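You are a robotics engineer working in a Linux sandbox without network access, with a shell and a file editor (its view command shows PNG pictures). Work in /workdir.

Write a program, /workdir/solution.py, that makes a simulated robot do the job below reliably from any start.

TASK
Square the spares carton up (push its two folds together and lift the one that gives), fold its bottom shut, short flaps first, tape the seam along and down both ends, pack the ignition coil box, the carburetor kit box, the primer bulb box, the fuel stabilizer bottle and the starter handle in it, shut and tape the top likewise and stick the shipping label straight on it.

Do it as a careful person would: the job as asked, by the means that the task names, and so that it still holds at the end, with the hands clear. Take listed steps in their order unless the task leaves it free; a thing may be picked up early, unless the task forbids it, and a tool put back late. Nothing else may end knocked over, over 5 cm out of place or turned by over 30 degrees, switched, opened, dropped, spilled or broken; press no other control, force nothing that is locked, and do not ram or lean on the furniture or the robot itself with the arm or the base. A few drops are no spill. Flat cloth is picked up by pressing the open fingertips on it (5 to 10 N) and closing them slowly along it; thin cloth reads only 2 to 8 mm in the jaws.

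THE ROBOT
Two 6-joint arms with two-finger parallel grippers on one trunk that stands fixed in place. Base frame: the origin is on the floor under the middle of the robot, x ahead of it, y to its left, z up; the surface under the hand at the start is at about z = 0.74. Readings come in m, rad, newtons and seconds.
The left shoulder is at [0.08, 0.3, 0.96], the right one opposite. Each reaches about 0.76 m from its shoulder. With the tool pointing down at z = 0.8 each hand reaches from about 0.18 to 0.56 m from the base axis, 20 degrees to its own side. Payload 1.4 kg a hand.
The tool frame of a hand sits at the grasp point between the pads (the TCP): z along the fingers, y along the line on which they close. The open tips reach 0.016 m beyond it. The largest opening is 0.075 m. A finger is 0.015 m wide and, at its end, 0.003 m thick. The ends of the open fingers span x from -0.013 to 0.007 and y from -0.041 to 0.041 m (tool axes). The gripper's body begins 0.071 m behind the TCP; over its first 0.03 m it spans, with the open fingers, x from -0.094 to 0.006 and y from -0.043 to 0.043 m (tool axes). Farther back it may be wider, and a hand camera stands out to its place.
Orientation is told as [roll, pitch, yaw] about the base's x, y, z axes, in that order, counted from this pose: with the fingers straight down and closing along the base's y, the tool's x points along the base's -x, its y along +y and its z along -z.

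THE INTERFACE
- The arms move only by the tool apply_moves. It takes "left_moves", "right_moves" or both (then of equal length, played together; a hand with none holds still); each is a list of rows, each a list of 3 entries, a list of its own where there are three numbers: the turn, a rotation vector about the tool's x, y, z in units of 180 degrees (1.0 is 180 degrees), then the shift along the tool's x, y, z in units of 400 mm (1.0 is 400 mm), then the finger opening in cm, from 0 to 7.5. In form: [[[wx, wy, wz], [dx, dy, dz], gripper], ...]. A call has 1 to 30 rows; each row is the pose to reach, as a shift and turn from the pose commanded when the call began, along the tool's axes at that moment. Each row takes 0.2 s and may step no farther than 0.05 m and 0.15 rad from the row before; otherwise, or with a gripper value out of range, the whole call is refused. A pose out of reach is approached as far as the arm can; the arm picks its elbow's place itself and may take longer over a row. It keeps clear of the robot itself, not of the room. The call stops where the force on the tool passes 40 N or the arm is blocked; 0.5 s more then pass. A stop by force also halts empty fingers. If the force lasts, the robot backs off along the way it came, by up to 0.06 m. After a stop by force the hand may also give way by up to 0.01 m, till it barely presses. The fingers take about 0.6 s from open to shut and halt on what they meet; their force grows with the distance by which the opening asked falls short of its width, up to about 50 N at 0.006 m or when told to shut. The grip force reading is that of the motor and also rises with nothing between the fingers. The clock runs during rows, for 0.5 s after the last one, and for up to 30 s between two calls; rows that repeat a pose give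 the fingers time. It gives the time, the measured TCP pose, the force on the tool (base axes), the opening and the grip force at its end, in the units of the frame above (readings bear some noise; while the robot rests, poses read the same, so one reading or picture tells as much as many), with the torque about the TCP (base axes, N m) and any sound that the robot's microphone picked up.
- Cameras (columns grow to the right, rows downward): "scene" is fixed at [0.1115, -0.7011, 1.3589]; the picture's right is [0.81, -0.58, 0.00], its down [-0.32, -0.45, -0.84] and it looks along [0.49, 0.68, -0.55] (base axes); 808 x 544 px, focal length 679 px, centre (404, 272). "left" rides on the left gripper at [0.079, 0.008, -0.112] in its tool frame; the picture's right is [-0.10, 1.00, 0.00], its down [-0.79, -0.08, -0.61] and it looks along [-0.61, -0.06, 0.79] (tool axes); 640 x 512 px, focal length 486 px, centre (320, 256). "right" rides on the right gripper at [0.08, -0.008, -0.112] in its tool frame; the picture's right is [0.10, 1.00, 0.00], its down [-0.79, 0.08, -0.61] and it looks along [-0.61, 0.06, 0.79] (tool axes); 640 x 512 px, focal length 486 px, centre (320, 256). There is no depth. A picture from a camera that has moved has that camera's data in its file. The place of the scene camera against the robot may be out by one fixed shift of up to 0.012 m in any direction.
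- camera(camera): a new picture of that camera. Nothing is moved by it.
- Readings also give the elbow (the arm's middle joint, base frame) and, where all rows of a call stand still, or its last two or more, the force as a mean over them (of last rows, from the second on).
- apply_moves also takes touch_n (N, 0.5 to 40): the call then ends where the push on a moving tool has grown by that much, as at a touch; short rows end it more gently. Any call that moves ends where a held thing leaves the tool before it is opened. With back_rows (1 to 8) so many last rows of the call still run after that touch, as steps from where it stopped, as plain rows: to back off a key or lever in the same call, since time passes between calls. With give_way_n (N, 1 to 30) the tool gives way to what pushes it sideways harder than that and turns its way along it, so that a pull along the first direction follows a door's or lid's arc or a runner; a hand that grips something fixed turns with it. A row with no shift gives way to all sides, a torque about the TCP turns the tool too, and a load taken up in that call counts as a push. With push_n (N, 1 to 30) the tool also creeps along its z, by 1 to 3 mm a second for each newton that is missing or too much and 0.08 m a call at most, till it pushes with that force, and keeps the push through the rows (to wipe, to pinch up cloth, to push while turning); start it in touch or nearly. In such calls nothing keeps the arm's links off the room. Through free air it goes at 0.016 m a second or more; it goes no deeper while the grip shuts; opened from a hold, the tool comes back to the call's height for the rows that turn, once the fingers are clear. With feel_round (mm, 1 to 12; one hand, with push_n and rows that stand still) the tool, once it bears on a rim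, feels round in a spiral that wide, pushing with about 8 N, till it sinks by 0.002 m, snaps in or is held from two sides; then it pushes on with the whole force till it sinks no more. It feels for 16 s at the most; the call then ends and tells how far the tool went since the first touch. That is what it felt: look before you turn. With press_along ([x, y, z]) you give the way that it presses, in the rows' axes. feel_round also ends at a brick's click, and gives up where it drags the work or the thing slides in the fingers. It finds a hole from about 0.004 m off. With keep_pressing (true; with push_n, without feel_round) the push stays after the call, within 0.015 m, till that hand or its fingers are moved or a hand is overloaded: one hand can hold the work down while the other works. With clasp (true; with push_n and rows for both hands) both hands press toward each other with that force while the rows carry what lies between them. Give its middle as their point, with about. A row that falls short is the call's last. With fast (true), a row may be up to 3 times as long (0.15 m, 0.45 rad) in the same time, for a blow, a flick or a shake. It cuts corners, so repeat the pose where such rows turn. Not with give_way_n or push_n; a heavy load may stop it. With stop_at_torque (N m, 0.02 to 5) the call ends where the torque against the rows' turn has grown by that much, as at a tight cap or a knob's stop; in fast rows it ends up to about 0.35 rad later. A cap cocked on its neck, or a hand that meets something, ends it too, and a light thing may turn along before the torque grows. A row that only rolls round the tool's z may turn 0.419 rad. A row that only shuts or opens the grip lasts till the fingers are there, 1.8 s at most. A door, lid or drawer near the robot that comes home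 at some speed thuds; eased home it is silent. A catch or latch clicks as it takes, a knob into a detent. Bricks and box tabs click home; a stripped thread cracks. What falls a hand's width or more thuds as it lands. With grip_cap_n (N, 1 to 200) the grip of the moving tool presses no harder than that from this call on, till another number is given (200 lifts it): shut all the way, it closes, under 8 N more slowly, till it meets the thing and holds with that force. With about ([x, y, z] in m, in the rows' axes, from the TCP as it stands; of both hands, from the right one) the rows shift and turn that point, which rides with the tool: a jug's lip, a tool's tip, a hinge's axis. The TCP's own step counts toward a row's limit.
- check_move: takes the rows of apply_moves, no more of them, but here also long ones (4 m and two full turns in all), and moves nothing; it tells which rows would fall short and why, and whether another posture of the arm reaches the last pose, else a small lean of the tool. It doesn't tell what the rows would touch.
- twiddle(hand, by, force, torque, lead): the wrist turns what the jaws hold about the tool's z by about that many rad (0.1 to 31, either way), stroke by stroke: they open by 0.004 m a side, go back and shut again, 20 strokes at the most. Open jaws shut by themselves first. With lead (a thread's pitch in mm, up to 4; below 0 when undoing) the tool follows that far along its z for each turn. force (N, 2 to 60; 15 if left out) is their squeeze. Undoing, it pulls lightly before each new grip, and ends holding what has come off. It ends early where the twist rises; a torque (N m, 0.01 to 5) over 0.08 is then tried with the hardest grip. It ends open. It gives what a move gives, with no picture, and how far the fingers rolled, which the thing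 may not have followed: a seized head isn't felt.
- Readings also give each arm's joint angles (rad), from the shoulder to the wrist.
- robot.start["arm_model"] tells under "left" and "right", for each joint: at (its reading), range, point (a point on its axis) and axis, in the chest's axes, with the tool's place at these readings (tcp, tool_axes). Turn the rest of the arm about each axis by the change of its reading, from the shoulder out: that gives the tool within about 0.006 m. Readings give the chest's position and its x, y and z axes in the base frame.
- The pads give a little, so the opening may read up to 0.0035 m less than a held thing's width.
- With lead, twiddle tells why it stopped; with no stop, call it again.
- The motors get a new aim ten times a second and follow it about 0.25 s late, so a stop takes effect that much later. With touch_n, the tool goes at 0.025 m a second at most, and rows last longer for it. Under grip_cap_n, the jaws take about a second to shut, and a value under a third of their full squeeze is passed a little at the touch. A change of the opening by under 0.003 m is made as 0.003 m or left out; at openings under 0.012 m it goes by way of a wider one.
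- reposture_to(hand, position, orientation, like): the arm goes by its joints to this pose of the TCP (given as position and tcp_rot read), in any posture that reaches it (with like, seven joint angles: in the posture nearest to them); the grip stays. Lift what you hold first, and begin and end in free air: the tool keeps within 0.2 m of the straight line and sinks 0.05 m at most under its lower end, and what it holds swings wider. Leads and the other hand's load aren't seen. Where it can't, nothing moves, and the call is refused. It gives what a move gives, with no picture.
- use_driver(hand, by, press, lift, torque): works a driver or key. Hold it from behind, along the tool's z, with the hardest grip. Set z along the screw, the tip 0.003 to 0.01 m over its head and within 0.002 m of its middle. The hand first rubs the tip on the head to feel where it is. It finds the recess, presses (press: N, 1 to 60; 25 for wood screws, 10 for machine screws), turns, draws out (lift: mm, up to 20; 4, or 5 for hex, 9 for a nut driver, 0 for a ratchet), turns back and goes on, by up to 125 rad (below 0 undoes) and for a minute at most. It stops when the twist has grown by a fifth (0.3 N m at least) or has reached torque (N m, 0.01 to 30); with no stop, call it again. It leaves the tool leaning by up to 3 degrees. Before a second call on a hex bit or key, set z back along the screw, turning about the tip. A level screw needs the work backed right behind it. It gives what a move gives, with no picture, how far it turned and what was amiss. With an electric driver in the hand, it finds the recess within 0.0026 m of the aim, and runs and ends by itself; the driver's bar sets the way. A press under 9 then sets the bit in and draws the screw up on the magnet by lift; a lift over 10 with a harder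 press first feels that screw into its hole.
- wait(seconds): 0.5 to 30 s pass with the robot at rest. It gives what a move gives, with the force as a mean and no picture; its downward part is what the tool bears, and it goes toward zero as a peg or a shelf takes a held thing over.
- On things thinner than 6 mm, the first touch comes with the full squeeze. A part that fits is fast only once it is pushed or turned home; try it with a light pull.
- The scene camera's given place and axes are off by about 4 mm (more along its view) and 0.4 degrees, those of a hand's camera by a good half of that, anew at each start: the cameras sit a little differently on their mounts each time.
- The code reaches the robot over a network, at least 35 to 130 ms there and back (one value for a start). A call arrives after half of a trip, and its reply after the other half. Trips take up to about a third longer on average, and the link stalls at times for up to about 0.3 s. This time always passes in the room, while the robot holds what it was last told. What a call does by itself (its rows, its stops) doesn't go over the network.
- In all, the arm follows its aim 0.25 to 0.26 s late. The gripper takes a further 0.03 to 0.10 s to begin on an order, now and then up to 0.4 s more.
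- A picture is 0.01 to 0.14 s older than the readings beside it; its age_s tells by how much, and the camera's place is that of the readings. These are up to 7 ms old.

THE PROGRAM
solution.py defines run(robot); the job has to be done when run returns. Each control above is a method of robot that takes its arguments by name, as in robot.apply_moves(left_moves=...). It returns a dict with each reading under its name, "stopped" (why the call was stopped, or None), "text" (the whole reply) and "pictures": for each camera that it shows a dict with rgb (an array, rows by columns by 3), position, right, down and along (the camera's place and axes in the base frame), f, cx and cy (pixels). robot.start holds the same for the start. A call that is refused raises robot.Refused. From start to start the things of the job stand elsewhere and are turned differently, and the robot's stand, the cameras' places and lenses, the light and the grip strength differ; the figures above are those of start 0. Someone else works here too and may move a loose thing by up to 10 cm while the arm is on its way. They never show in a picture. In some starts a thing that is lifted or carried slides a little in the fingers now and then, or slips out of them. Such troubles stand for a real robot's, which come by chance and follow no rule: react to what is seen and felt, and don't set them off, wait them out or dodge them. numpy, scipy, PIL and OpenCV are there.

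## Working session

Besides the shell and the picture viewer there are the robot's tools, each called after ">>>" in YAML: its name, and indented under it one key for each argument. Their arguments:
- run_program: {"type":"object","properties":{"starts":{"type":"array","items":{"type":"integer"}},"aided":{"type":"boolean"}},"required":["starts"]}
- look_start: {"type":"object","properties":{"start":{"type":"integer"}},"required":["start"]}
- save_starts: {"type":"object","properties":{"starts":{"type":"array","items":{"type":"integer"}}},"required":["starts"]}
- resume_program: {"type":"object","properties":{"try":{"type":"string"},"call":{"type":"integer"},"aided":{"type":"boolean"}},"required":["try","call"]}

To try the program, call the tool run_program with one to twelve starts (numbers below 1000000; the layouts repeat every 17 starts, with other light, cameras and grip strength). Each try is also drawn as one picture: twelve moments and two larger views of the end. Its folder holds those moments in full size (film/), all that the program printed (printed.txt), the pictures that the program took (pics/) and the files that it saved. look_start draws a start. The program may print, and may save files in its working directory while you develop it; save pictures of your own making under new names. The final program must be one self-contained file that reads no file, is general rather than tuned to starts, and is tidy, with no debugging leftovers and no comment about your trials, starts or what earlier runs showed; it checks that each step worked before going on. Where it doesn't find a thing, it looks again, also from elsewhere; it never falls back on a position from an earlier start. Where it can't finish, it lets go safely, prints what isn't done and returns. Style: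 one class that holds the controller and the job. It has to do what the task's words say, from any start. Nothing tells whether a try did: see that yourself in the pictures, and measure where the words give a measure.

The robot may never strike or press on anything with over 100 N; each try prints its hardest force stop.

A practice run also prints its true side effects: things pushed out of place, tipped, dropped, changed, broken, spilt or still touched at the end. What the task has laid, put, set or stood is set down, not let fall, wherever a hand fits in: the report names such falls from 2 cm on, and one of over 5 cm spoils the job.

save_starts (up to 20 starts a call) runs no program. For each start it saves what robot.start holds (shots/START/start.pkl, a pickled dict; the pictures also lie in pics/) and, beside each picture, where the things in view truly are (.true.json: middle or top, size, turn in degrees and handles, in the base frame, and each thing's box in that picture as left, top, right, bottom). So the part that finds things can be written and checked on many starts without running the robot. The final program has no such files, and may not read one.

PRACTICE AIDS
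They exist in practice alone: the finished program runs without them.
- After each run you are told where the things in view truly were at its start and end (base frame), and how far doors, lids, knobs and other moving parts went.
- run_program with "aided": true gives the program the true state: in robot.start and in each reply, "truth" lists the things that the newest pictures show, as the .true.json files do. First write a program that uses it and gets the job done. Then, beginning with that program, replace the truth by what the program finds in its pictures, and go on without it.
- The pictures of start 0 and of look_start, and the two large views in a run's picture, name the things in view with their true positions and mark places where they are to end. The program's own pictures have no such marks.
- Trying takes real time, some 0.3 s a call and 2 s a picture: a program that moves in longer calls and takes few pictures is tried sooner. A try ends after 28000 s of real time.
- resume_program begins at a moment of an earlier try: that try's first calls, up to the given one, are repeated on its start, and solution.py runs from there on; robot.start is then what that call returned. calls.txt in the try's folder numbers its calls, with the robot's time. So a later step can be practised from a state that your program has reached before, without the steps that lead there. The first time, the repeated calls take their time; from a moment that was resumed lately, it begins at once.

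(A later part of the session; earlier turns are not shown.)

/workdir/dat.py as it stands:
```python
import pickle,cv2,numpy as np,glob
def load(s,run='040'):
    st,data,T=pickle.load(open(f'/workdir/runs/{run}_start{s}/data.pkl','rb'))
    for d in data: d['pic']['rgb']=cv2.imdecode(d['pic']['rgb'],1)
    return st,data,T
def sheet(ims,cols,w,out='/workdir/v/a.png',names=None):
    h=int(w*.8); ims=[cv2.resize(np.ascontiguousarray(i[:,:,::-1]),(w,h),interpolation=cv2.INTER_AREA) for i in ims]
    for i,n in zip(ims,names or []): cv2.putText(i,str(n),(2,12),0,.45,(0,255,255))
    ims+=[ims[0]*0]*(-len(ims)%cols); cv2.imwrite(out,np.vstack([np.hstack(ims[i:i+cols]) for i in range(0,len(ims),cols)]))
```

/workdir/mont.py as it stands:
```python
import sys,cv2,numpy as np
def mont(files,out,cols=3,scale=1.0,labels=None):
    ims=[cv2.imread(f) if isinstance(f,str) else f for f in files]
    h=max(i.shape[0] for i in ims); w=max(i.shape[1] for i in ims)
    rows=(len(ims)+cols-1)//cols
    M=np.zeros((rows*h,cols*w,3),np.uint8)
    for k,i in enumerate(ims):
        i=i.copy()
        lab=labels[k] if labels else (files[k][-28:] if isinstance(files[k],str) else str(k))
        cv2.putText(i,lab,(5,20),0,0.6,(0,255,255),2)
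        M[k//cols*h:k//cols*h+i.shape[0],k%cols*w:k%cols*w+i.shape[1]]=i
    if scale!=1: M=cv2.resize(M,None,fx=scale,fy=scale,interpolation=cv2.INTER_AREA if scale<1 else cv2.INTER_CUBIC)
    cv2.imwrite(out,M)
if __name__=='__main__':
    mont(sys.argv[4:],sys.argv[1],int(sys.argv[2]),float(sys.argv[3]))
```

```bash
cd /workdir; cat src/c_see.py src/e_look.py
```

```text
# ---------------------------------------------------------------- pictures

# A tint is log(red / green) + i log(blue / green). Colours: the hue, seen from the table's tint, and the
# strengths between which a pixel comes to count.
TABLE_TINT, GREY_TINT = -0.05 - 0.08j, 0.08 + 0.09j
COLOURS = {"blue": (130, 0.1, 0.4), "green": (-150, 0.12, 0.4), "red": (0, 0.25, 0.6), "orange": (-47, 0.5, 0.75),
           "card": (-41, 0.03, 0.36)}
EDGE = np.r_[np.linspace(0.04, 0.16, 10), 0, -np.linspace(0.16, 0.04, 10)]

# How far off the arms, the scene camera and a thing's pose may be, and how far from a model edges are sought.
ARM_SPREAD, SCENE_SPREAD = np.repeat([0.02, 0.02, 0.01, 0.002, 0.004], 3), np.repeat([0.007, 0.006], 3)
POSE_SPREAD = vec(0.03, 0.03, 15)
NEAR = (0.012, 0.007, 0.004, 0.004)
FAR = (0.03, 0.02) + NEAR


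def ramp(value, low, high):
    return np.clip((value - low) / (high - low), 0, 1)


def camera_pose(shot):
    axes = np.array([shot["right"], shot["down"], shot["along"]]).T
    return np.array(shot["position"]), Rotation.from_matrix(axes).as_matrix()


def project(picture, points):
    """The pixels (..., 2) of points (..., 3), and their depths."""
    local = (points - picture.eye) @ picture.axes
    return picture.centre + picture.focal * local[..., :2] / np.maximum(local[..., 2:], 0.01), local[..., 2]


def blocked(eye, points, boxes, reach=np.inf):
    """Whether the rays from the eye through the points meet a box within reach (1 is as far as the point)."""
    centre, axes, half = (np.array(part) for part in zip(*boxes))
    start = np.einsum("...bi,bij->...bj", eye[..., None, :] - centre, axes)
    rays = np.einsum("ni,bij->nbj", points - eye, axes) + 1e-12
    a, b = (-half - start) / rays, (half - start) / rays
    near, far = np.minimum(a, b).max(2), np.maximum(a, b).min(2)
    return ((near < far) & (far > 0) & (near < reach)).any(1)


def shadow(picture, hulls):
    """The pixels that convex bodies cover, each given by its corners."""
    cover = np.zeros((2 * picture.centre[::-1]).astype(int), np.uint8)
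    for corners in hulls:
        pixels, depth = project(picture, corners)
        if depth.min() > 0.01:
            cv2.fillConvexPoly(cover, cv2.convexHull(np.clip(pixels, -9000, 9000).astype(np.int32)), 1)
    return cover


def develop(rgb, cover):
    """A picture's four layers: two of tint as against a usual table's, light, and whether it is uncovered."""
    logs = np.log(cv2.GaussianBlur(rgb.astype(np.float32), (0, 0), 0.9) + 8)
    red, blue = logs[..., 0] - logs[..., 1], logs[..., 2] - logs[..., 1]
    red = np.where(logs[..., 0] > np.log(255), np.maximum(red, -0.7 * blue), red)
    layers = [red - TABLE_TINT.real, blue - TABLE_TINT.imag, logs.mean(2) - 4.4, 2 - 4 * cover.astype(np.float32)]
    return np.clip(128.5 + 80 * np.dstack(layers), 0, 255).astype(np.uint8)


def balance(picture, table):
    """Makes a developed picture's tint and light count from those of the table."""
    red, blue, light, free = (picture.image.transpose(2, 0, 1) - np.float32(128)) / 80
    unclipped = ramp(light, 1.135, 1.1)
    red, blue = (red - table.real) * unclipped, (blue - table.imag) * unclipped
    bare = (np.exp(-(red ** 2 + blue ** 2) / 0.002) * unclipped * (free > 0) * (light > -0.2))[::8, ::8] + 1e-6
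    lit = bare * light[::8, ::8]
    local = (cv2.GaussianBlur(lit, (0, 0), 3) + 0.01 * lit.sum() / bare.sum()) / (cv2.GaussianBlur(bare, (0, 0), 3) + 0.01)
    picture.image[..., :3] = np.clip(128.5 + 80 * np.dstack([red, blue, light - cv2.resize(local, light.shape[::-1])]), 0, 255)


def table_tint(pictures, spots):
    """The most common tint near the usual that developed pictures show at these spots of the table."""
    shown = [tones(picture, project(picture, spots[None, ~blocked(picture.eye, spots, FURNITURE[1:], 1)])[0])
             for picture in pictures]
    tints = np.concatenate([[0]] + [tint[(np.abs(tint) < 0.2) & (light < 1.08)] for _, tint, light in shown])
    table = np.median(tints.real) + 1j * np.median(tints.imag)
    for _ in range(6):
        table = np.average(tints, weights=np.exp(-np.abs(tints - table) ** 2 / 0.002))
    return complex(table)


def sample(image, pixels):
    """An image's values at pixels (n, m, 2); 0 outside it."""
    return cv2.remap(image, np.clip(pixels, -9, 9999).astype(np.float32) - 0.5, None, cv2.INTER_LINEAR)


def tones(picture, pixels):
    """Which of the pixels (n, m, 2) can be seen, and the tint and light of those."""
    values = sample(picture.image, pixels)
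    seen = values[..., 3] == 255
    red, blue, light, _ = (values[seen].T - np.float32(128)) / 80
    return seen, red + 1j * blue, light


def likeness(picture, pixels, colours):
    """How much the pixels (n, m, 2) look like one of these colours, from 0 to 1; nan where they can't be seen."""
    (seen, tint, light), values, maps = tones(picture, pixels), np.full(pixels.shape[:2], np.nan, np.float32), []
    pale = ramp(np.abs(tint - 0.8 * GREY_TINT), 0.28, 0.18)
    grey = ramp((tint * np.conj(GREY_TINT)).real / abs(GREY_TINT) ** 2, 0.2, 0.8)
    for colour in colours.split():
        if colour in COLOURS:
            hue, low, high = COLOURS[colour]
            maps.append(ramp(np.abs(tint), low, high) * ramp(np.abs(wrap(np.angle(tint, deg=True) - hue)), 36, 20))
        elif colour == "table":
            maps.append(ramp(np.abs(tint), 0.11, 0.06) * ramp(light, -0.9, -0.5))
        elif colour == "bare":
            maps.append(ramp(np.abs(tint), 0.065, 0.03) * ramp(light, -0.9, -0.5))
        else:
            maps.append(pale * {"grey": grey, "white": ramp(light, 0.06, 0.26), "dark": grey * ramp(light, -0.2, -0.55)}[colour])
    values[seen] = np.max(maps, 0)
    return values


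def box_points(boxes, which, places):
    centre, axes, half = (np.array(part)[which] for part in zip(*boxes))
    return centre + np.einsum("nij,nj->ni", axes, places * half)


def outline(picture, boxes, others):
    """Points on the outline of boxes that the others don't hide.

    For each: the box, the place in it (-1 to 1 each way), the pixel and the outward normal."""
    which, places, ways = [], [], []
    for i, (centre, axes, half) in enumerate(boxes):
        eye, step = (picture.eye - centre) @ axes, 9 * max(norm(picture.eye - centre), 0.2) / picture.focal
        for a, b, c in product(range(3), (-1, 1), (-1, 1)):
            count = int(2 * half[a] / step + 0.5)
            if count and (b * eye[a - 1] > half[a - 1]) != (c * eye[a - 2] > half[a - 2]):
                edge = np.zeros((count, 3))
                edge[:, a], edge[:, a - 1], edge[:, a - 2] = (2 * np.arange(count) + 1) / count - 1, b, c
                which, places, ways = which + [i] * count, places + list(edge), ways + [axes[:, a]] * count
    which, places, ways = np.array(which, int), np.reshape(places, (-1, 3)), np.reshape(ways, (-1, 3))
    points = box_points(boxes, which, places)
    pixels, depth = project(picture, points)
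    out = unit(np.cross(ways, points - picture.eye))
    out *= (np.sign((out * (points - box_points(boxes, which, 0))).sum(1)) * depth / picture.focal)[:, None]
    keep = (depth > 0.04) & (np.abs(pixels - picture.centre) < picture.centre - 4).all(1)
    for beyond, among, reach in ((0.3, boxes, np.inf), (5, boxes, np.inf), (0, others, 0.98)):
        keep[keep] = ~blocked(picture.eye, (points + beyond * out)[keep], among, reach)
    return which[keep], places[keep], pixels[keep], unit(out[keep] @ picture.axes[:, :2])


def find_edges(picture, colours, pixels, normals, reach):
    """How far along the normals the colours end (nan where they don't), and which points can be seen at all."""
    steps = np.arange(-reach - 5, reach + 5.1, 0.5)
    profiles = likeness(picture, pixels[:, None] + normals[:, None] * steps[:, None], colours)
    drop = np.lib.stride_tricks.sliding_window_view(profiles, len(EDGE), 1) @ EDGE
    best = np.nan_to_num(drop - 0.25 * np.abs(steps[10:-10]) / reach, nan=-1).argmax(1)
    return np.where(drop[np.arange(len(best)), best] > 0.35, steps[10:-10][best], np.nan), ~np.isnan(drop[:, 2 * reach])


def fit(build, guess, spread, pictures, reaches, others, expected=0):
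    """Fits a model to the edges in pictures. build(values) gives its parts and may move the cameras.

    Gives the values, the share of the outline in sight that lies on an edge, and that outline's length in points."""
    values = np.array(guess, float)
    for reach in (*reaches, None):
        matches, good, seen = [], 0, 0
        for (k, (boxes, colours)), picture in product(enumerate(build(values)), pictures):
            which, places, pixels, normals = outline(picture, boxes, others)
            if len(which):
                scale = picture.focal / max(norm(boxes[0][0] - picture.eye), 0.15)
                far = max(3, round((reach or 0.006) * scale))
                offsets, visible = find_edges(picture, colours, pixels, normals, far)
                ok = ~np.isnan(offsets)
                good, seen = good + (visible & (np.abs(offsets) < max(2, 0.003 * scale))).sum(), seen + visible.sum()
                targets = (pixels * normals).sum(1) + offsets
                matches.append((k, picture, which[ok], places[ok], normals[ok], targets[ok], np.full(ok.sum(), far / 4)))
        if reach is None or not matches:
            return values, good / max(seen, 1), seen

        def misses(trial):
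            parts = build(trial)
            return np.concatenate([(project(picture, box_points(parts[k][0], which, places))[0] * normals).sum(1) - targets
                                   for k, picture, which, places, normals, targets, _ in matches])

        miss, scales = misses(values), np.concatenate([match[-1] for match in matches])
        slopes = np.stack([misses(values + 1e-3 * step) - miss for step in np.diag(spread)], 1) * 1e3
        change = np.zeros(len(values))
        for _ in range(8):
            weighted = slopes.T / (1 + ((miss + slopes @ change) / scales) ** 2) / np.maximum(2 * scales, 3) ** 2
            change = -np.linalg.solve(weighted @ slopes + np.eye(len(values)), weighted @ miss + (values - expected) / spread)
        values = values + change * spread


def search(parts, middle, face, pictures, others, reach, bearings, random):
    """The likeliest changes (x, y, turn about the middle) that bring parts to where the pictures show them.

    face: axes whose third is the way in which the thing chiefly shows. What the other boxes cover doesn't count."""
    marks, free = [], [1 - shadow(picture, [c + (CUBE * (half + 0.004)) @ R.T for c, R, half in others]) for picture in pictures]
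    for boxes, colours in parts[::-1]:
        boxes = moved(boxes, -vec(*middle[:2], TABLE), np.eye(3))
        inside = box_points(boxes, np.arange(100) % len(boxes), random.uniform(-0.9, 0.9, (100, 3)))
        local = inside @ face
        width = 0.012 + 0.04 * np.ptp(local, axis=0).max()
        ring = random.uniform(local.min(0) - 2 * width * (1 - UP), local.max(0) + 2 * width * (1 - UP), (1500, 3)) @ face.T
        ring = ring[np.abs(box_distance(ring, boxes).min(1) - width) < width / 2][:50]
        marks += [(inside, colours, 1), (ring, colours, -0.5)]
    marks += [(inside, colours.split()[0], 1), (ring, "table", face[2, 2] ** 2)]
    cell = 0.55 * width
    count, rim = int(reach / cell), int(max(norm(points[:, :2]).max() for points, _, _ in marks) / cell) + 1
    grid = cell * np.moveaxis(np.mgrid[-count - rim:count + rim + 1, -count - rim:count + rim + 1], 0, -1)

    @cache
    def evidence(colours, height):
        """The sums over the pictures of likeness and of sight, each to be multiplied by the normal of the face seen."""
        world, total = np.dstack([middle[:2] + grid, np.full(grid.shape[:2], TABLE + 1.5 * cell * height)]), 0
        for picture, mask in zip(pictures, free):
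            view, pixels = (picture.eye - world) / (picture.eye[2] - TABLE), project(picture, world)[0]
            like = likeness(picture, pixels, colours) - 0.3
            sight = ~np.isnan(like) * sample(mask, pixels) / np.maximum(norm(view), 0.5) ** 3
            total = total + np.float32(view) * np.float32([np.nan_to_num(like) * sight, sight])[..., None]
        return total

    size, found = 2 * count + 1, []
    scores = np.zeros((len(bearings), size, size), np.float32)
    for score, axes in zip(scores, about(UP, bearings)):
        for points, colours, weight in marks:
            cells = np.round(points @ axes.T / vec(cell, cell, 1.5 * cell)).astype(int) + [rim, rim, 0]
            layers = {k: evidence(colours, k) @ np.float32(axes @ face[:, 2]) for k in set(cells[:, 2])}
            layers = {k: like / (np.abs(sight) + 0.5) for k, (like, sight) in layers.items()}
            score += weight / len(points) * sum(layers[k][i:i + size, j:j + size] for i, j, k in cells)
        score[(middle[:2] + grid[rim:-rim, rim:-rim]) @ (axes @ face)[:2, 2] > 0.01] = -9
    for _ in range(6):
        k, i, j = np.unravel_index(scores.argmax(), scores.shape)
        found.append(np.r_[grid[i + rim, j + rim], bearings[k]])
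        scores[np.abs(wrap(bearings - bearings[k])) < 45, max(i - 5, 0):i + 6, max(j - 5, 0):j + 6] = -9
    return found

    # ------------------------------------------------------------ seeing

    def photo(self, source, held=True):
        """Takes a picture; the arms are left out of it, and so is what they hold unless held is False."""
        shot = self.robot.camera(camera=source)["pictures"][source]
        picture = SimpleNamespace(source=source, focal=shot["f"], centre=vec(shot["cx"], shot["cy"]), told=camera_pose(shot))
        if source in HANDS:
            arm, (eye, axes) = self.arm[source], picture.told
            R = axes @ arm.mount[1].T
            q = inverse(arm, eye - R @ arm.mount[0], R)[0]
            picture.q = q[0] + FLEX * (own_weight(arm, q) + self.load_torques(source, q, self.hand[source].push))[0]
        self.place_cameras([picture])
        cover = []
        for h, hand in self.hand.items():
            carried = np.r_[hand_balls(SIDE[h], 100 * self.reading[h + "_width"]), hand.held[:None if held else 0]]
            centres, radii = arm_balls(self.arm[h], self.posture(h), carried)
            cover += list(centres[0][:, None] + (radii + (0.006 if h == source else 0.015))[:, None, None] * unit(CUBE))
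        hidden = shadow(picture, cover)
        hidden[410:] |= source in HANDS
        picture.image = develop(shot["rgb"], hidden)
        if self.tints:
            balance(picture, self.tints[source])
        self.keep(picture, shot, cover)  #D
        return picture

    def photos(self, **options):
        return [self.photo(source, **options) for source in ("scene", *HANDS)]

    def place_cameras(self, pictures):
        """Gives pictures the places from which they were truly taken."""
        for picture in pictures:
            if picture.source == "scene":
                picture.eye, picture.axes = picture.told[0] + self.scene_error[:3], picture.told[1] @ turn(self.scene_error[3:])
        for h, arm in self.arm.items():
            own = [picture for picture in pictures if picture.source == h]
            if own:
                p, R, _, _ = forward(arm, np.array([picture.q for picture in own]) + arm.error[:6])
                eyes = p + arm.error[6:9] + R @ (arm.mount[0] + arm.error[9:12])
                for picture, eye, axes in zip(own, eyes, R @ arm.mount[1] @ turn(arm.error[12:])):
                    picture.eye, picture.axes = eye, axes

    def view(self, h, target, distance, unlike=(), steep=(30, 42, 54, 66, 78)):
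        """Takes a hand, with its fingers shut, to look at a spot, and gives its picture in a list (empty if it can't).

        The arm's posture is as little like those of the pictures given as can be, or else near the present one."""
        arm, hand, boxes = self.arm[h], self.hand[h], self.obstacles()
        backs = np.array([level(bearing) * cos(angle) + UP * sin(angle) for bearing in range(0, 360, 15) for angle in steep])
        R = np.array([frame(-back, np.cross(back, UP)) for back in backs])[:, None] @ about(UP, np.arange(0, 360, 20))
        R = R.reshape(-1, 3, 3) @ (arm.mount[1] @ about(X, 11)).T
        eyes = np.repeat(target + distance * backs, 18, 0)
        p = eyes - R @ arm.mount[0]
        q, others = self.solve(h, p, R)[0], [picture.q for picture in unlike if picture.source == h]
        costs = -0.5 * np.min([norm((q - other) * vec(1.5, 1, 1, 1, 1, 0.6)) for other in others], 0) if others else 0
        costs = costs + 0.08 * np.abs(q - hand.q).sum(1) + 2 * np.maximum(0.1 - SIDE[h] * (p - target)[:, 1], 0)
        costs = costs + 2 * blocked(eyes, eyes + 0.6 * (target - eyes), self.obstacles("unknown"), 1)
        for _ in range(3):
            k, worth = self.best(h, [(p, R, boxes, (), self.balls(OTHER[h]))], costs, 0)
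            if k is None:
                break
            if self.route(h, q[k], 0) is not None:
                self.travel(h, p[k], R[k], 0)
                return [self.photo(h)]
            costs = costs + 9 * (norm(q - q[k]) < 0.6)
        print("   no view", h, target)  #D
        return []

    def match(self, name, thing, pictures, reaches=FAR, spread=(*POSE_SPREAD, 1e-5)):
        """The thing as it best fits the pictures near where it is thought to be, and how well it fits, from 0 to 1.

        The spread tells how far off its x, y, turn and height may be."""
        def changed(values):
            new = shifted(thing, values)
            if name != "carton":
                return altered(new, origin=new.origin + values[3] * UP)
            return altered(standing(new, skew=new.skew + values[3]), flaps=new.flaps + values[4:].reshape(2, 4))

        if name == "carton":
            loose = [1e-3 if end in thing.taped else 12 if (2 * end - 1) * thing.axes[2, 2] > 0.5 else 1 for end in (BOTTOM, TOP)]
            spread = (*POSE_SPREAD, 1 if thing.taped else 8, *np.repeat(loose, 4))
        spread = np.array(spread)
        values, share, seen = fit(lambda trial: parts_of(name, changed(trial)), 0 * spread, spread, pictures, reaches,
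                                  self.obstacles(name, "unknown"))
        return altered(changed(values), seen=seen), share * min(1, seen / 30)

    def seek(self, name, thing, pictures, reach):
        """The likeliest poses of a thing within reach of where it was."""
        face = thing.axes @ SHAPES[name][0][1] if name == "leaflet" else np.eye(3)
        bearings = np.arange(-60, 61, 10) if name == "carton" and reach < 0.5 else np.arange(0, 360, 10)
        changes = search(parts_of(name, thing), thing.origin, face, pictures, self.obstacles(name, "unknown")[1:], reach, bearings, self.random)
        return [shifted(thing, change) for change in changes]

    def find(self, name, guesses, pictures, reach=0.2):
        """The best match to one of the guesses, or, where none is good, to what lies within reach of them."""
        def likeliest():
            """A match that is tried later has to be clearly better."""
            return reduce(lambda old, new: new if new[1] > old[1] + 0.02 else old, found)

        found = [self.match(name, guess, pictures) for guess in guesses if reach < 0.5]
        for guess in guesses:
            if not found or likeliest()[1] < (0.6 if name == "carton" else 0.7):
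                found += [self.match(name, pose, pictures, (0.08, 0.05) * (name == "leaflet") + FAR)
                          for pose in self.seek(name, guess, pictures, reach)]
        found += [self.match(name, twin, pictures) for twin in twins(name, likeliest()[0])]
        self.judge(name, found)  #D
        return likeliest()

    def calibrate(self, pictures, reaches):
        """Fits the errors of the arms and cameras to the pictures of the things that are known; tells how well they fit."""
        things = {name: thing for name, thing in self.things.items() if name in LOOKS} | {"carton": self.carton}

        def build(values):
            self.arm["left"].error, self.arm["right"].error, self.scene_error = np.split(values[:36], [15, 30])
            self.place_cameras(pictures)
            return [part for (name, thing), change in zip(things.items(), values[36:].reshape(-1, 3))
                    for part in parts_of(name, shifted(thing, change))]

        now = np.r_[self.arm["left"].error, self.arm["right"].error, self.scene_error, np.zeros(3 * len(things))]
        spread = np.r_[ARM_SPREAD, ARM_SPREAD, SCENE_SPREAD, np.tile(POSE_SPREAD, len(things))]
        values, share, _ = fit(build, now, spread, pictures, reaches, FURNITURE)
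        self.things.update({name: shifted(thing, change) for (name, thing), change in zip(things.items(), values[36:].reshape(-1, 3))})
        self.carton = self.things.pop("carton")
        for h in HANDS:
            self.hand[h].q = self.posture(h)
        print("   calibrated", len(pictures), round(share, 2))  #D
        return share

    def slot_depth(self, carton, pictures):
        """How much darker the flat carton is where the slots between the flaps of its upper layer should be."""
        middle, along, _, half = walls(carton)
        spots = middle[3] - along[3] * half[3] + np.outer(np.r_[0.056:0.115:0.006, -0.056:-0.115:-0.006], carton.axes[:, 2])
        spots = spots[:, None] + np.outer(np.linspace(-0.012, 0.012, 17), along[0])
        values = np.concatenate([sample(picture.image, project(picture, spots)[0]) for picture in pictures])
        light = values[values[..., 3].min(1) == 255, :, 2]
        return np.sum(np.median(light, 1) - light.min(1))

    def learn_tints(self, pictures):
        """Takes each camera's tint from the table round the flat carton."""
        spots = (self.carton.origin + self.random.uniform(-0.27, 0.27, (3000, 3))) * vec(1, 1, 0) + TABLE * UP
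        spots = spots[np.abs(box_distance(spots, panels(self.carton)).min(1) - 0.04) < 0.025]
        self.tints = {source: table_tint([picture for picture in pictures if picture.source == source], spots)
                      for source in ("scene", *HANDS)}
        for picture in pictures:
            balance(picture, self.tints[picture.source])

    def find_flat_carton(self, pictures):
        """Finds the flat carton and, from it, roughly the errors of the arms and cameras; adds to the pictures."""
        self.carton = self.seek("carton", flat_carton(0.3, 0, 0), pictures, 0.7)[0]
        for h in HANDS:
            for _ in range(3):
                pictures += self.view(h, self.carton.origin, 0.48, pictures)
            self.park(h)
        self.calibrate(pictures, (0.05, 0.04) + FAR)
        self.carton = max((shifted(self.carton, (0, 0, a)) for a in (0, 180)), key=lambda c: self.slot_depth(c, pictures))
        if self.calibrate(pictures, FAR) < 0.65:
            raise RuntimeError("the flat carton wasn't seen well")
        self.learn_tints(pictures)

    def find_table(self, pictures):
        """Fits the table's top, from the leaflet that stands near its back edge."""
        leaflet = self.things["leaflet"]
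        guess = altered(leaflet, origin=leaflet.origin - 0.195 * leaflet.axes[:, 1])

        def top(change):
            return [(shifted(guess, change).origin, shifted(guess, change).axes, vec(0.6, 0.345, 0.0005))]

        change, share, seen = fit(lambda trial: [(top(trial), "bare")], ZERO, vec(0.04, 0.04, 8), pictures,
                           (0.12, 0.08, 0.05, 0.03, 0.02), self.obstacles()[1:])
        print("   table", change, round(share, 2), seen)  #D
        self.table = top(change)[0]

    def survey(self):
        """Finds all things, and from them the errors of the arms and cameras. The hands stay high till all is known."""
        self.things, self.carton, self.tints = {"unknown": make_thing(ZERO, np.eye(3))}, None, {}
        for h in HANDS:
            self.park(h)
        pictures = [self.photo("scene")]
        for bearings, reaches in (((25, -10, -45), (0.3, 0.55)), ((60, 100, 135), (0.3, 0.5)), ((80, 45, 5, -30), (0.42, 0.65))):
            for h in HANDS:
                for bearing, reach in product(bearings, reaches):
                    pictures += self.view(h, COLUMN * vec(1, SIDE[h], 1) + reach * level(SIDE[h] * bearing) + TABLE * UP, 0.52)
                self.park(h)
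            if self.carton is None:
                self.find_flat_carton(pictures)
            for least in (0.5, 0.38):
                for name in [name for name in LOOKS if name not in self.things][::-1]:
                    thing, share = self.find(name, [make_thing(vec(0.3, 0, TABLE), np.eye(3))], pictures, 0.7)
                    if share > least:
                        self.things[name] = thing
                self.calibrate(pictures, FAR)
            missing = [name for name in LOOKS if name not in self.things]
            if not missing:
                break
        else:
            raise RuntimeError("not found: " + ", ".join(missing))
        del self.things["unknown"]
        self.find_table(pictures)
        for h, names in (("left", list(SPARES)[:3]), ("right", ("tape gun", "label feeder"))):
            for distance in (0.26, 0.33, 0.26, 0.33):
                pictures += self.view(h, self.carton.origin, distance, pictures)
            for name in names:
                pictures += self.view(h, self.things[name].origin, 0.26, pictures)
            self.park(h)
        self.calibrate(pictures, NEAR)
        if self.match("carton", self.carton, pictures, ())[1] < 0.7:
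            raise RuntimeError("the carton has moved while it was being looked at")

    def see_carton(self):
        """Looks where the carton is and in which of the states that it may be in, and at what lies round it."""
        pictures = []
        for tips in ((), (), (90, 180, 270)):
            for h in HANDS:
                if not self.hand[h].load:
                    pictures += self.view(h, self.carton.origin, 0.44, pictures)
            pictures.append(self.photo("scene"))
            tipped = [standing(self.carton, axes=self.carton.axes @ about(X, tip)) for tip in tips if self.carton.skew > 75]
            carton, share = self.find("carton", [self.carton, *self.maybe, *tipped], pictures)
            if share > 0.55:
                self.carton, self.maybe = carton, []
                break
        else:
            raise RuntimeError("the carton isn't seen as it should be")
        for name, thing in self.things.items():
            there, share = self.match(name, thing, pictures, ())
            if there.seen > 25 and share < 0.25 and not self.packed(name):
                there, share = self.find(name, [thing], pictures)
                self.things[name] = there if share > 0.5 else thing

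    def check_carton(self):
        """Makes sure, just before it is touched, that the carton is still where it was."""
        pictures = self.photos()
        if self.match("carton", self.carton, pictures, NEAR)[1] < 0.4:
            carton, share = self.find("carton", [self.carton], pictures)
            if share > 0.5 and np.ptp([walls(carton)[0], walls(self.carton)[0]], axis=0).max() > 0.012:
                self.carton = carton
                raise RuntimeError("the carton has been moved")

    def see(self, name, h):
        """Looks where a thing is on the table and on which of its sides it lies, from as many places as it takes."""
        old, pictures = self.things[name], []
        ways = [old.axes] + [about(axis, angle) for axis, angle in ((X, 0), (X, -90), (Y, -90))] * (name in SPARES)
        guesses = [lying(name, old.origin, axes) for axes in ways]
        for distance, count, reach, least in ((0.3, 1, 0.2, 0.7), (0.42, 4, 0.2, 0.65), (0.3, 4, 0.2, 0.45), (0.5, 4, 0.7, 0.5)):
            target = old.origin if distance > 0.3 or not pictures or share < 0.35 else thing.origin
            pictures += self.view(h, vec(*target[:2], TABLE), distance, pictures) + [self.photo("scene")]
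            thing, share = self.find(name, guesses[:count], pictures, reach)
            if share > least and self.on_table(thing.origin) > -0.02:
                self.things[name] = thing
                return thing
        raise RuntimeError(f"the {name} isn't to be seen")

    def approach(self, h, name, grasp, grip):
        """Takes a hand to a pose that is given in a thing's axes, and makes sure from there where the thing lies."""
        old = self.things[name]
        self.travel(h, *gripping(old, grasp), grip)
        pictures = [self.photo(h)]
        (thing, share), *others = [self.match(name, pose, pictures, spread=(0.008, 0.008, 8, 0.006)) for pose in [old] + twins(name, old)]
        print("   approach", name[:7], self.off(name, old), "->", self.off(name, thing), "dz %.0f" % (1e3 * (thing.origin[2] - TABLE)), round(share, 2), thing.seen, [round(o[1], 2) for o in others])  #D
        if share > max([0.6] + [other - 0.15 for _, other in others]) and apart(thing, old) < 0.015:
            self.things[name] = thing
        elif apart(self.see(name, h), old) < 0.015:
            self.travel(h, *gripping(self.things[name], grasp), grip)
        else:
            raise RuntimeError(f"the {name} wasn't where it had been")

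    def see_held(self, h):  #D[
        """Looks how what a hand holds has slid or turned between the fingers."""
        name, (place, axes) = self.hand[h].load, self.hand[h].grasp

        def grasp(change):
            return place + axes @ vec(change[0], 0, change[1]), axes @ about(Y, change[2])

        change, share, seen = fit(lambda trial: parts_of(name, self.held_thing(h, grasp(trial))), ZERO, vec(0.008, 0.005, 6),
                                  [self.photo(h, held=False)], NEAR, FURNITURE)
        print("   held", name[:7], f"#{self.n}", change, round(share, 2), seen)  #D  #D]
```

```bash
cd /workdir; cat src/i_pack.py src/j_run.py src/z_dev.py; cat p21.py; cat plot.py | head -60
```

```text
    # ------------------------------------------------------------ packing

    def plan_stowing(self, name):
        axes, slot = about(UP, heading(seam(self.carton, 90)[1])), SPARES[name].slot
        goal = make_thing(self.carton.origin - (HEIGHT / 2 - 1.5 * CARD) * UP + axes @ slot, axes)
        return self.plan_move(name, goal, HEIGHT + 0.03 - slot[2], np.sign(slot[1]) * vec(0, 5, 10, 14))

    def packed(self, name):
        return box_distance(self.things[name].origin, [(self.carton.origin, self.carton.axes, vec(LENGTH, WIDTH, 1) / 2)])[0] < 0

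    def pack(self, name):
        for tries in range(5):
            if self.packed(name):
                return
            self.stand(TOP, self.across)
            plan = self.things[name].axes[2, 2] > 0.5 and self.plan_stowing(name)
            if plan and (plan.worth > 0.3 or tries):
                self.transfer(name, plan)
                self.trace("packed", plan.hand)  #D
                self.see_carton()
            else:
                self.bring(name, self.work_zone())
        raise RuntimeError(f"the {name} can't be put into the carton")

    # ------------------------------------------------------------ the label

    @staticmethod
    def label_pose(carton, pinch, angle, rise=0.0):
        """The tool pose in which the label's free end lies on its spot and the label rises from there at this angle."""
        top, along = seam(carton, 70)
        end, R = top + LABEL_ASIDE * np.cross(UP, along) + LABEL[1] / 2 * along, about(UP, heading(along) - 90) @ pinch
        return end + 0.99 * (LABEL[1] - PINCH) * (UP * sin(angle) - along * cos(angle)) + rise * UP - R @ TIP, R

    def plan_label(self, bearing):
        """How the right hand pinches the label so that it can also lay it on the carton when that has this bearing."""
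        feeder, carton = self.things["label feeder"], standing(self.carton, origin=self.across.origin)
        carton = shifted(carton, (0, 0, wrap(bearing - heading(carton.axes[:, 0]), 180)))
        tilt, flip = np.array(list(product((28, 35, 42, 49), (0, 180)))).T
        G = about(X, -90 - tilt) @ about(UP, flip)
        g = LABEL_END + PINCH * Y - G @ TIP
        boxes = self.obstacles("carton", "label feeder", *SPARES) + moved(SHAPES["label feeder"][:1], feeder.origin, feeder.axes)
        stages = [(feeder.origin + (g + shift) @ feeder.axes.T, feeder.axes @ G, boxes + panels(carton))
                  for shift in (ZERO, -0.035 * Y, PEEL)]
        stages += [(*self.label_pose(shifted(carton, (0, 0, twist)), G, *stage), boxes, panels(carton))
                   for stage, twist in product(((55, 0.03), (5,)), (-4, 4))]
        k, worth = self.best("right", stages, (tilt - 28) / 25, 0)
        print("   label plan", bearing, k, round(worth, 2))  #D
        return SimpleNamespace(worth=worth, place=carton, grasp=k is not None and (g[k], G[k]))

    def take_label(self, place, axes):
        """Pinches the label's end, coming level with it, and draws it off the feeder."""
        self.nudge("right", grip=0, hold=6, grip_cap_n=200)
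        self.empty_grip = self.reading["right_grasp_force"]
        self.approach("right", "label feeder", (place - 0.035 * Y, axes), 3.0)
        feeder = self.things["label feeder"]
        self.move({"right": [gripping(feeder, (place - 0.025 * Y, axes))]}, speed=0.04)
        self.settle("right")
        self.move({"right": [gripping(feeder, (place, axes))]}, speed=0.04)
        self.nudge("right", grip=0, hold=5, grip_cap_n=200)
        print("   label grip", self.reading["right_width"], self.reading["right_grasp_force"], self.empty_grip)  #D
        self.hold("right", "label", (place, axes))
        self.nudge("right", feeder.axes @ PEEL, speed=0.05)
        hanging = np.array([(x, r * cos(42), -r * sin(42)) for x in (-0.025, 0.025) for r in (0.04, 0.07, 0.1)])
        self.hand["right"].held = np.c_[hanging @ axes + TIP, np.full(6, 0.015)]

    def lay_label(self):
        """Lands the label's free end, lowers it taut, and lets go while the left hand holds it down."""
        (top, along), pinch = seam(self.carton, 70), self.hand["right"].grasp[1]
        across, steep = np.cross(UP, along), 14 - np.degrees(np.arcsin(pinch[2, 2]))
        spots, boxes = touching(top + LABEL_ASIDE * across, UP, self.turns), self.obstacles("carton")
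        low = arm_balls(self.arm["right"], self.solve("right", *self.label_pose(self.carton, pinch, 5))[0], hand_balls(-1, 0))
        k, _ = self.best("left", [(spots + x * along + z * UP, self.turns, boxes, panels(self.carton), other)
                                  for x, z, other in ((0.035, 0, low), (0.035, 0.03, low), (-0.05, 0, None))],
                         1 + self.turns[:, :, 2] @ unit(UP + 0.5 * along))
        if k is None:
            raise RuntimeError("the left hand can't press the label on")
        self.travel("right", *self.label_pose(self.carton, pinch, steep, 0.03))
        self.check_carton()
        self.settle("right")
        self.move({"right": [self.label_pose(self.carton, pinch, angle) for angle in np.linspace(steep, 5, 6)]}, speed=0.04)
        self.hold("right")
        self.travel("left", spots[k] + 0.035 * along + 0.03 * UP, self.turns[k], 0)
        self.move({"left": [(spots[k] + 0.035 * along,), (None, None, None, -6 * UP)]}, speed=0.05)
        self.nudge("right", grip=1.0, hold=2)
        self.nudge("right", -0.04 * along, speed=0.04)
        self.nudge("right", 0.05 * (UP - along))
        self.park("right")
        way = [(None, None, None, ZERO), (self.aim("left")[0] + 0.008 * UP,)]
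        for i, x in enumerate(np.linspace(0.047, -0.047, 6)):
            for y in (-0.025, 0, 0.025)[::1 - 2 * (i % 2)]:
                p = spots[k] + x * along + y * across
                way += [(p + gap * UP, None, None, -push * UP) for gap, push in (
                    (0.008, 0), (0, 2.4), (0, 4.8), (0, 4.8), (0, 2.4), (0.008, 0))]
        self.move({"left": way}, speed=0.14)
        self.nudge("left", 0.04 * UP)
        self.trace("labelled", "left")  #D

    def label(self):
        if not self.hand["right"].load:
            plan = max(map(self.plan_label, (80, 70, 60, 50)), key=lambda plan: min(plan.worth, 0.8))
            if not plan.grasp:
                raise RuntimeError("the label is out of reach")
            self.stand(TOP, plan.place)
            self.park("left")
            self.take_label(*plan.grasp)
        self.lay_label()

    def check_label(self):
        """Looks whether the label lies straight on the top."""
        self.see_carton()
        top, along = seam(self.carton, 70)
        guess = make_thing(top + LABEL_ASIDE * np.cross(UP, along), about(UP, heading(along) - 90))
        pictures = [picture for h in HANDS for picture in self.view(h, top, 0.3, steep=(54, 66, 78))]
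        change, share, seen = fit(lambda trial: [(moved([(ZERO, *LABEL_BOX[1:])], **vars(shifted(guess, trial))), "white")],
                                  ZERO, POSE_SPREAD, pictures, FAR, FURNITURE)
        print("   label seen", change, round(share, 2), seen, self.T.get("shipping label", {}).get("yaw"))  #D
        if share < 0.5 or abs(change[2]) > 8:
            raise RuntimeError("the label doesn't lie straight on the carton")

    # ------------------------------------------------------------ the whole job

    def open_top(self):
        self.stand(TOP, self.across)
        self.splay(TOP, SHORT, -80)

    def let_go(self):
        """Takes the hands off what they touch, and sets down what they hold where it came from."""
        for h in HANDS:
            self.back_off(h)
        for h, hand in self.hand.items():
            if hand.load in WARES:
                self.put(h, self.homes[hand.load])

    def recover(self):
        """Lets go, and looks at the carton and for what has fallen. What fell over the carton and isn't beside it lies in it."""
        self.let_go()
        if self.across:
            self.see_carton()
        if self.fallen:
            name, h = self.fallen
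            try:
                self.see(name, h)
            except RuntimeError:
                if name not in SPARES or not self.packed(name):
                    raise
            if name in SPARES:
                del self.homes[name]
            self.fallen = None

    def attempt(self, step, *args):
        """Does a step; after a failure it lets go, looks and tries again. Tells whether the step was done."""
        for self.failures in range(7):
            try:
                if self.failures:
                    self.recover()
                step(*args)
                return True
            except (RuntimeError, self.robot.Refused) as trouble:
                print("Trouble:", trouble)
                self.note()  #D
        return False

    def begin(self):
        self.survey()
        self.choose_places()

    def steps(self):
        def shut(end, name):
            return [(f"folding the {name}'s short flaps", self.shut_short, end),
                    (f"folding the {name}'s long flaps", self.shut_long, end), (f"taping the {name}", self.tape, end)]

        return [("finding the things", self.begin), ("squaring the carton up", self.square_up), *shut(BOTTOM, "bottom"),
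                ("standing the carton upright", self.open_top), *[(f"packing the {name}", self.pack, name) for name in SPARES],
                *shut(TOP, "top"), ("labelling the carton", self.label), ("checking the label", self.check_label)]

    def work(self, steps):
        while steps and self.attempt(*steps[0][1:]):
            self.mark(steps[0][0])  #D
            steps = steps[1:]
        if steps:
            self.attempt(self.let_go)
            print("Not done:", ", ".join(step[0] for step in steps))
        for h in HANDS:
            self.attempt(self.park, h)


import pickle, os, time as _time, traceback
np.set_printoptions(precision=4, suppress=True, linewidth=220)
_LOG = open("log.txt", "w") if os.getcwd() != "/workdir" else __import__("sys").stdout
_print = print
def print(*a): _LOG.write(" ".join(str(x) for x in a) + "\n"); _LOG.flush()
WN = ["front", "right", "back", "left"]
class Spy:
    def __init__(s, robot, dev): s.robot, s.dev, s.start, s.Refused = robot, dev, robot.start, robot.Refused
    def __getattr__(s, name):
        def call(**kw):
            r = getattr(s.robot, name)(**kw); s.dev.n += 1; s.dev.upd(r)
            x = [l for l in r.get("text", "").split("\n") if l and not l.startswith(("t:", "left_", "right_", "chest", "right joints", "left joints", "stops so far"))]
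            if r.get("stopped") or "out of reach" in r.get("text", ""): print("  STOP", s.dev.n, x)
            elif name != "camera" and x: print("  TEXT", s.dev.n, x)
            return r
        return call
def true_pose(t, n): return vec(*t["centre"][:2], t["yaw"] - 90 * (n == "starter handle"))
class Dev(Packer):
    def __init__(s, robot, state=None):
        s.n = 0; s.k = 0; s.T = {}; s.seen = {}; s.upd(robot.start); s._fake = getattr(robot, "rows", None) == 0
        start = robot.start
        if state:
            first = pickle.load(open(f"/workdir/runs/{state[0]}/pics.pkl", "rb"))
            robot.start = start = dict(first, **{k: v for k, v in start.items() if k != "pictures"})
        else: pickle.dump(start, open("pics.pkl", "wb"))
        super().__init__(Spy(robot, s))
        if state:
            pickle.dump(first, open("pics.pkl", "wb"))
            f = open(f"/workdir/runs/{state[0]}/states.pkl", "rb"); got = None
            try:
                while True:
                    n, b = pickle.load(f)
                    if n <= state[1]: got = b
            except EOFError: pass
            s.__dict__.update(pickle.loads(got)); s.n = state[1]
            for c in [s.carton, s.across, s.slanted, *s.maybe]:
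                if c and not hasattr(c, "taped"): c.taped = ()
            for h in HANDS:
                if not hasattr(s.hand[h], "grasp"): s.hold(h)
    def upd(s, r):
        if r.get("truth"): s.seen = {t["name"].replace("red ", ""): t for t in r["truth"]}; s.T.update(s.seen)
    def keep(s, picture, shot, cover):
        if s._fake: return
        rec = dict(n=s.n, t=s.reading["t"], png=cv2.imencode(".png", shot["rgb"], [16, 1])[1], cover=np.float32(cover), truth=s.seen,
                   **{k: v for k, v in vars(picture).items() if k != "image"})
        picture.n = s.n
        with open("pics.pkl", "ab") as f: pickle.dump(rec, f)
    def off(s, name, thing):
        if name == "carton":
            c = s.true_carton(s.T)
            if c is None: return "?"
            R = thing.axes @ c.axes.T
            return "%.0f %.0f %.0f mm %.1f deg sk %.0f/%.0f" % (*(1e3 * (thing.origin - c.origin)), np.degrees(rotvec_of(R))[2], thing.skew, c.skew)
        if name not in s.T: return "at %.3f %.3f %.0f" % (*thing.origin[:2], heading(thing.axes[:, 0]))
        t = true_pose(s.T[name], name)
        return "%.0f %.0f mm %.1f deg" % (*(1e3 * (thing.origin[:2] - t[:2])), wrap(heading(thing.axes[:, 0]) - t[2], 180 if "box" in name else 360))
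    def judge(s, name, found):
        print("   find", name[:7], f"#{s.n}", " | ".join(s.off(name, t) + " %.2f %d" % (sh, t.seen) for t, sh in sorted(found, key=lambda x: -x[1])[:2]))
    def mark(s, name):
        print("MARK", name, "call", s.n, "t", s.reading["t"], "cpu %.0f" % _time.process_time()); s.save()
    def save(s):
        b = pickle.dumps({k: v for k, v in s.__dict__.items() if k not in ("robot", "reading", "turns") and not k.startswith("_")})
        with open("states.pkl", "ab") as f: pickle.dump((s.n, b), f)
    def play(s, rows, **kw):
        s.save()
        try: return super().play(rows, **kw)
        finally: s.save()
    def true_carton(s, T=None):
        T = s.seen if T is None else T
        c = altered(s.carton) if s.carton else make_carton(ZERO, np.eye(3), 2.); c.flaps = c.flaps.copy(); names = {"spares carton": 0}
        for i, w in enumerate(WN):
            if i: names[f"spares carton {w} wall"] = i
            for e, en in enumerate(("bottom", "top")):
                n = f"spares carton {w} {en} flap"; names[n] = 4 + 4 * e + i
                if n in T: c.flaps[e, i] = T[n]["now"]
            if i and f"spares carton {w} wall" in T: a = T[f"spares carton {w} wall"]["now"]; c.skew = 180 - a if i == 2 else a
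        c0 = altered(c, origin=ZERO, axes=np.eye(3)); P = panels(c0); A, B = [], []
        for n, k in names.items():
            if n in T:
                A.append(P[k][0]); B.append(T[n]["centre"])
                if k >= 4: A.append(flap_frame(c0, k // 4 - 1, k % 4, 0)[0]); B.append(T[n]["pivot"])
        if len(A) < 4: return None
        A, B = np.array(A), np.array(B); R = Rotation.align_vectors(B - B.mean(0), A - A.mean(0))[0].as_matrix()
        c.axes, c.origin = R, B.mean(0) - R @ A.mean(0); c.known = [k for n, k in names.items() if n in T]
        return c
    def show(s, c):
        if c is None: return "unseen"
        z = c.axes[:, 2]; f = lambda e: " ".join("%d" % c.flaps[e, i] if 4 + 4 * e + i in getattr(c, "known", range(12)) else "?" for i in range(4))
        return f"at {c.origin.round(3)} x {heading(c.axes[:, 0]):.1f} z {z.round(2)} skew {c.skew:.0f} bot [{f(0)}] top [{f(1)}]"
    def rep(s, *hands):
        for h in hands or HANDS:
            (p, R), (a, Ra) = s.pose(h), s.aim(h)
            print(f"  #{s.n} t={s.reading['t']} {h[0]} pt", s.point(h).round(3), "e", (1e3 * (s.point(h) - a - Ra @ s.hand[h].contact)).round(1), "deg", np.degrees(rotvec_of(R @ Ra.T)).round(1), "F", s.reading[h + "_ft_force"], "w", s.reading[h + "_width"], s.reading[h + "_grasp_force"])
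    def snap(s, name, *cams):
        s.k += 1; T = {}
        for c in cams or ("scene",):
            p = s.robot.camera(camera=c)["pictures"][c]; T.update(s.seen)
            cv2.imwrite(f"s{s.k:02d}_{name}_{c}.jpg", np.ascontiguousarray(p["rgb"][:, :, ::-1]), [1, 90])
        c = s.true_carton(T); print("==", name, f"#{s.n}", s.show(c)); return c
    def true_things(s):
        s.things = {n: make_thing(vec(*t["centre"][:2], TABLE if n not in SPARES else t["foot_top_z"][0]), about(UP, true_pose(t, n)[2])) for n, t in s.T.items() if n in SHAPES}
    def trace(s, name, *cams):
        s.snap(name, "scene", *cams); s.rep()
    def sweep(s,works,goal):
        ok=super().sweep(works,goal)
        if s._fake:
            s.move({w.hand:[w.at(goal)] for w in works})
            for w in works: w.angle=goal
        return ok or s._fake
    def note(s):
        print("    at", " < ".join(f"{f.name}:{f.lineno}" for f in traceback.extract_tb(__import__("sys").exc_info()[2])[::-1][:5]), f"#{s.n}"); s.snap("trouble")
"""unfolded top + end walls of the taped carton: p21.py run_start:call ..."""
from p5 import *
import mont
def face(P,pics,o,u,v,n,hu,hv,sc=1500):
    a,b=np.meshgrid(np.arange(-hu,hu,1/sc),np.arange(-hv,hv,1/sc)); W=o+a[...,None]*u+b[...,None]*v; best=None
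    for p in pics:
        px,d=project(p,W); vis=(sample(p.image,px)[...,3]==255).mean(); e=p.eye-o
        q=vis**3*(unit(e)@n)*p.focal/norm(e)
        if best is None or q>best[0]: best=q,sample(p.rgb,px)
    return best[1][:,:,::-1] if best[0]>0 else 0*best[1]
ims=[]
for arg in sys.argv[1:]:
    run,n=arg.split(':'); n=int(n); P,pics=setup(run.replace('_','_start'),n,lo=n-9,rgb=True); c=P.carton
    top,al=seam(c); ac=np.cross(UP,al); h=LENGTH/2+CARD
    row=[face(P,pics,top-h*al-.04*UP,UP,-ac,-al,.04,.06),face(P,pics,top,al,-ac,UP,h,.06),face(P,pics,top+h*al-.04*UP,-UP,-ac,al,.04,.06)]
    im=np.ascontiguousarray(np.hstack(row)); im=cv2.normalize(im,None,0,255,cv2.NORM_MINMAX); cv2.putText(im,arg,(4,14),0,.5,(0,255,255),1); ims.append(im)
mont.mont(ims,'v/a.png',3,1,['']*len(ims))
from p5 import *
RUN={s:('070' if s in (0,3,5,9,13,15) else '071')+f'_start{s}' for s in range(17)}
def layout(s):
    P,_=setup(RUN[s],hi=-1); P.things.pop('unknown',0)
    P.things['starter handle']=shifted(P.things['starter handle'],(0,0,180)) if 'starter handle' in P.things else None
    P.things={k:v for k,v in P.things.items() if v}
    for n in LOOKS:
        if n not in P.things: t=P.T[n]; P.things[n]=make_thing(vec(*t['centre'][:2],TABLE),about(UP,true_pose(t,n)[2]))
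    return P
def plot(P,title='',sc=330):
    im=np.full((370,int(1.42*sc),3),255,'u1'); f=lambda p:(int(im.shape[1]/2-p[1]*sc),int(295-p[0]*sc))
    def box(b,col): cv2.polylines(im,[cv2.convexHull(np.array([f(b[0]+b[1]@(c*b[2])) for c in CUBE]))],True,col,1,cv2.LINE_AA)
    box(FURNITURE[1],(150,150,150))
    for y in(.3,-.3): cv2.circle(im,f((.06,y)),int(.53*sc),(220,220,220))
    if hasattr(P,'place'): cv2.circle(im,f(P.place),int(.13*sc),(200,200,255))
    for b in panels(P.carton): box(b,(190,130,0))
    for n,t in P.things.items():
        for b in moved(SHAPES[n],t.origin,t.axes)[:1 if n=='leaflet' else 9]+moved([LABEL_BOX]*(n=='label feeder'),t.origin,t.axes): box(b,{'i':(0,0,255),'c':(0,160,0),'p':(255,140,0),'f':(200,0,0),'t':(255,0,0)}.get(n[0],(0,0,0)))
    cv2.putText(im,str(title),(3,14),0,.5,(0,0,0)); return im
if __name__=='__main__':
    ims=[]
    for s in range(17):
        P=layout(s); P.place=vec(.4,-.01); ims.append(plot(P,s))
    sheet(ims,5,390)
```

```bash
cd /workdir; cat p5.py; python3 p21.py 074_4:316 074_11:725 074_8:1134 074_5:775 074_6:348 074_8:427 074_16:718 074_4:388 074_5:360 074_6:810 074_16:278 074_16:851 && echo ok
```

```text
"""offline harness on pics.pkl / states.pkl"""
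import glob,sys,time,os,pickle
os.chdir('/workdir')
from dat import sheet
exec(''.join(open(f).read() for f in sorted(glob.glob('/workdir/src/[a-z]_*.py'))))
class Rob:
    rows=0; Refused=Exception
def records(run):
    f=open(f'/workdir/runs/{run}/pics.pkl','rb'); yield pickle.load(f)
    try:
        while True: yield pickle.load(f)
    except EOFError: pass
def setup(run,call=10**6,lo=0,hi=None,rgb=False):
    it=records(run); r=Rob(); r.start=next(it); os.makedirs('tmp/p',exist_ok=True); os.chdir('tmp/p'); P=Dev(r,state=(run,call)); os.chdir('/workdir'); pics=[]
    P.save=lambda:0
    for d in it:
        if not lo<=d['n']<=(hi or call): continue
        p=SimpleNamespace(**d); im=cv2.imdecode(p.png,1)
        hid=shadow(p,p.cover); hid[410:]|=p.source in HANDS; p.image=develop(im,hid); pics.append(p)
        if rgb: p.rgb=im
        del p.png
    P.place_cameras(pics)
    if run<'072' and pics: P.learn_tints(pics)
    else:
        for p in pics: balance(p,P.tints[p.source])
    return P,pics
def draw(P,p,name,thing,size=None,mag=1):
    im=cv2.resize(p.rgb,None,fx=mag,fy=mag,interpolation=cv2.INTER_CUBIC); U=[]
    for b,c in parts_of(name,thing):
        w,pl,px,nm=outline(p,b,P.obstacles(name,'unknown'))
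        if not len(w): continue
        sc=p.focal/max(norm(b[0][0]-p.eye),.15); off,vis=find_edges(p,c,px,nm,max(3,round(.006*sc))); U+=list(px[vis])
        for u,o,v in zip(px,off,vis):
            if v: cv2.circle(im,tuple((u*mag*16-8).astype(int)),24,(0,255,0) if abs(o)<max(2,.003*sc) else (255,0,255),-1,cv2.LINE_AA,4)
    if len(U)<8: return None
    if size is None: return im
    c=(np.min(U,0)+np.max(U,0))/2*mag; s=int(max(np.ptp(U,axis=0).max()*1.3,size)*mag)
    return cv2.getRectSubPix(im,(int(s*1.25),s),tuple(c))
ok
```

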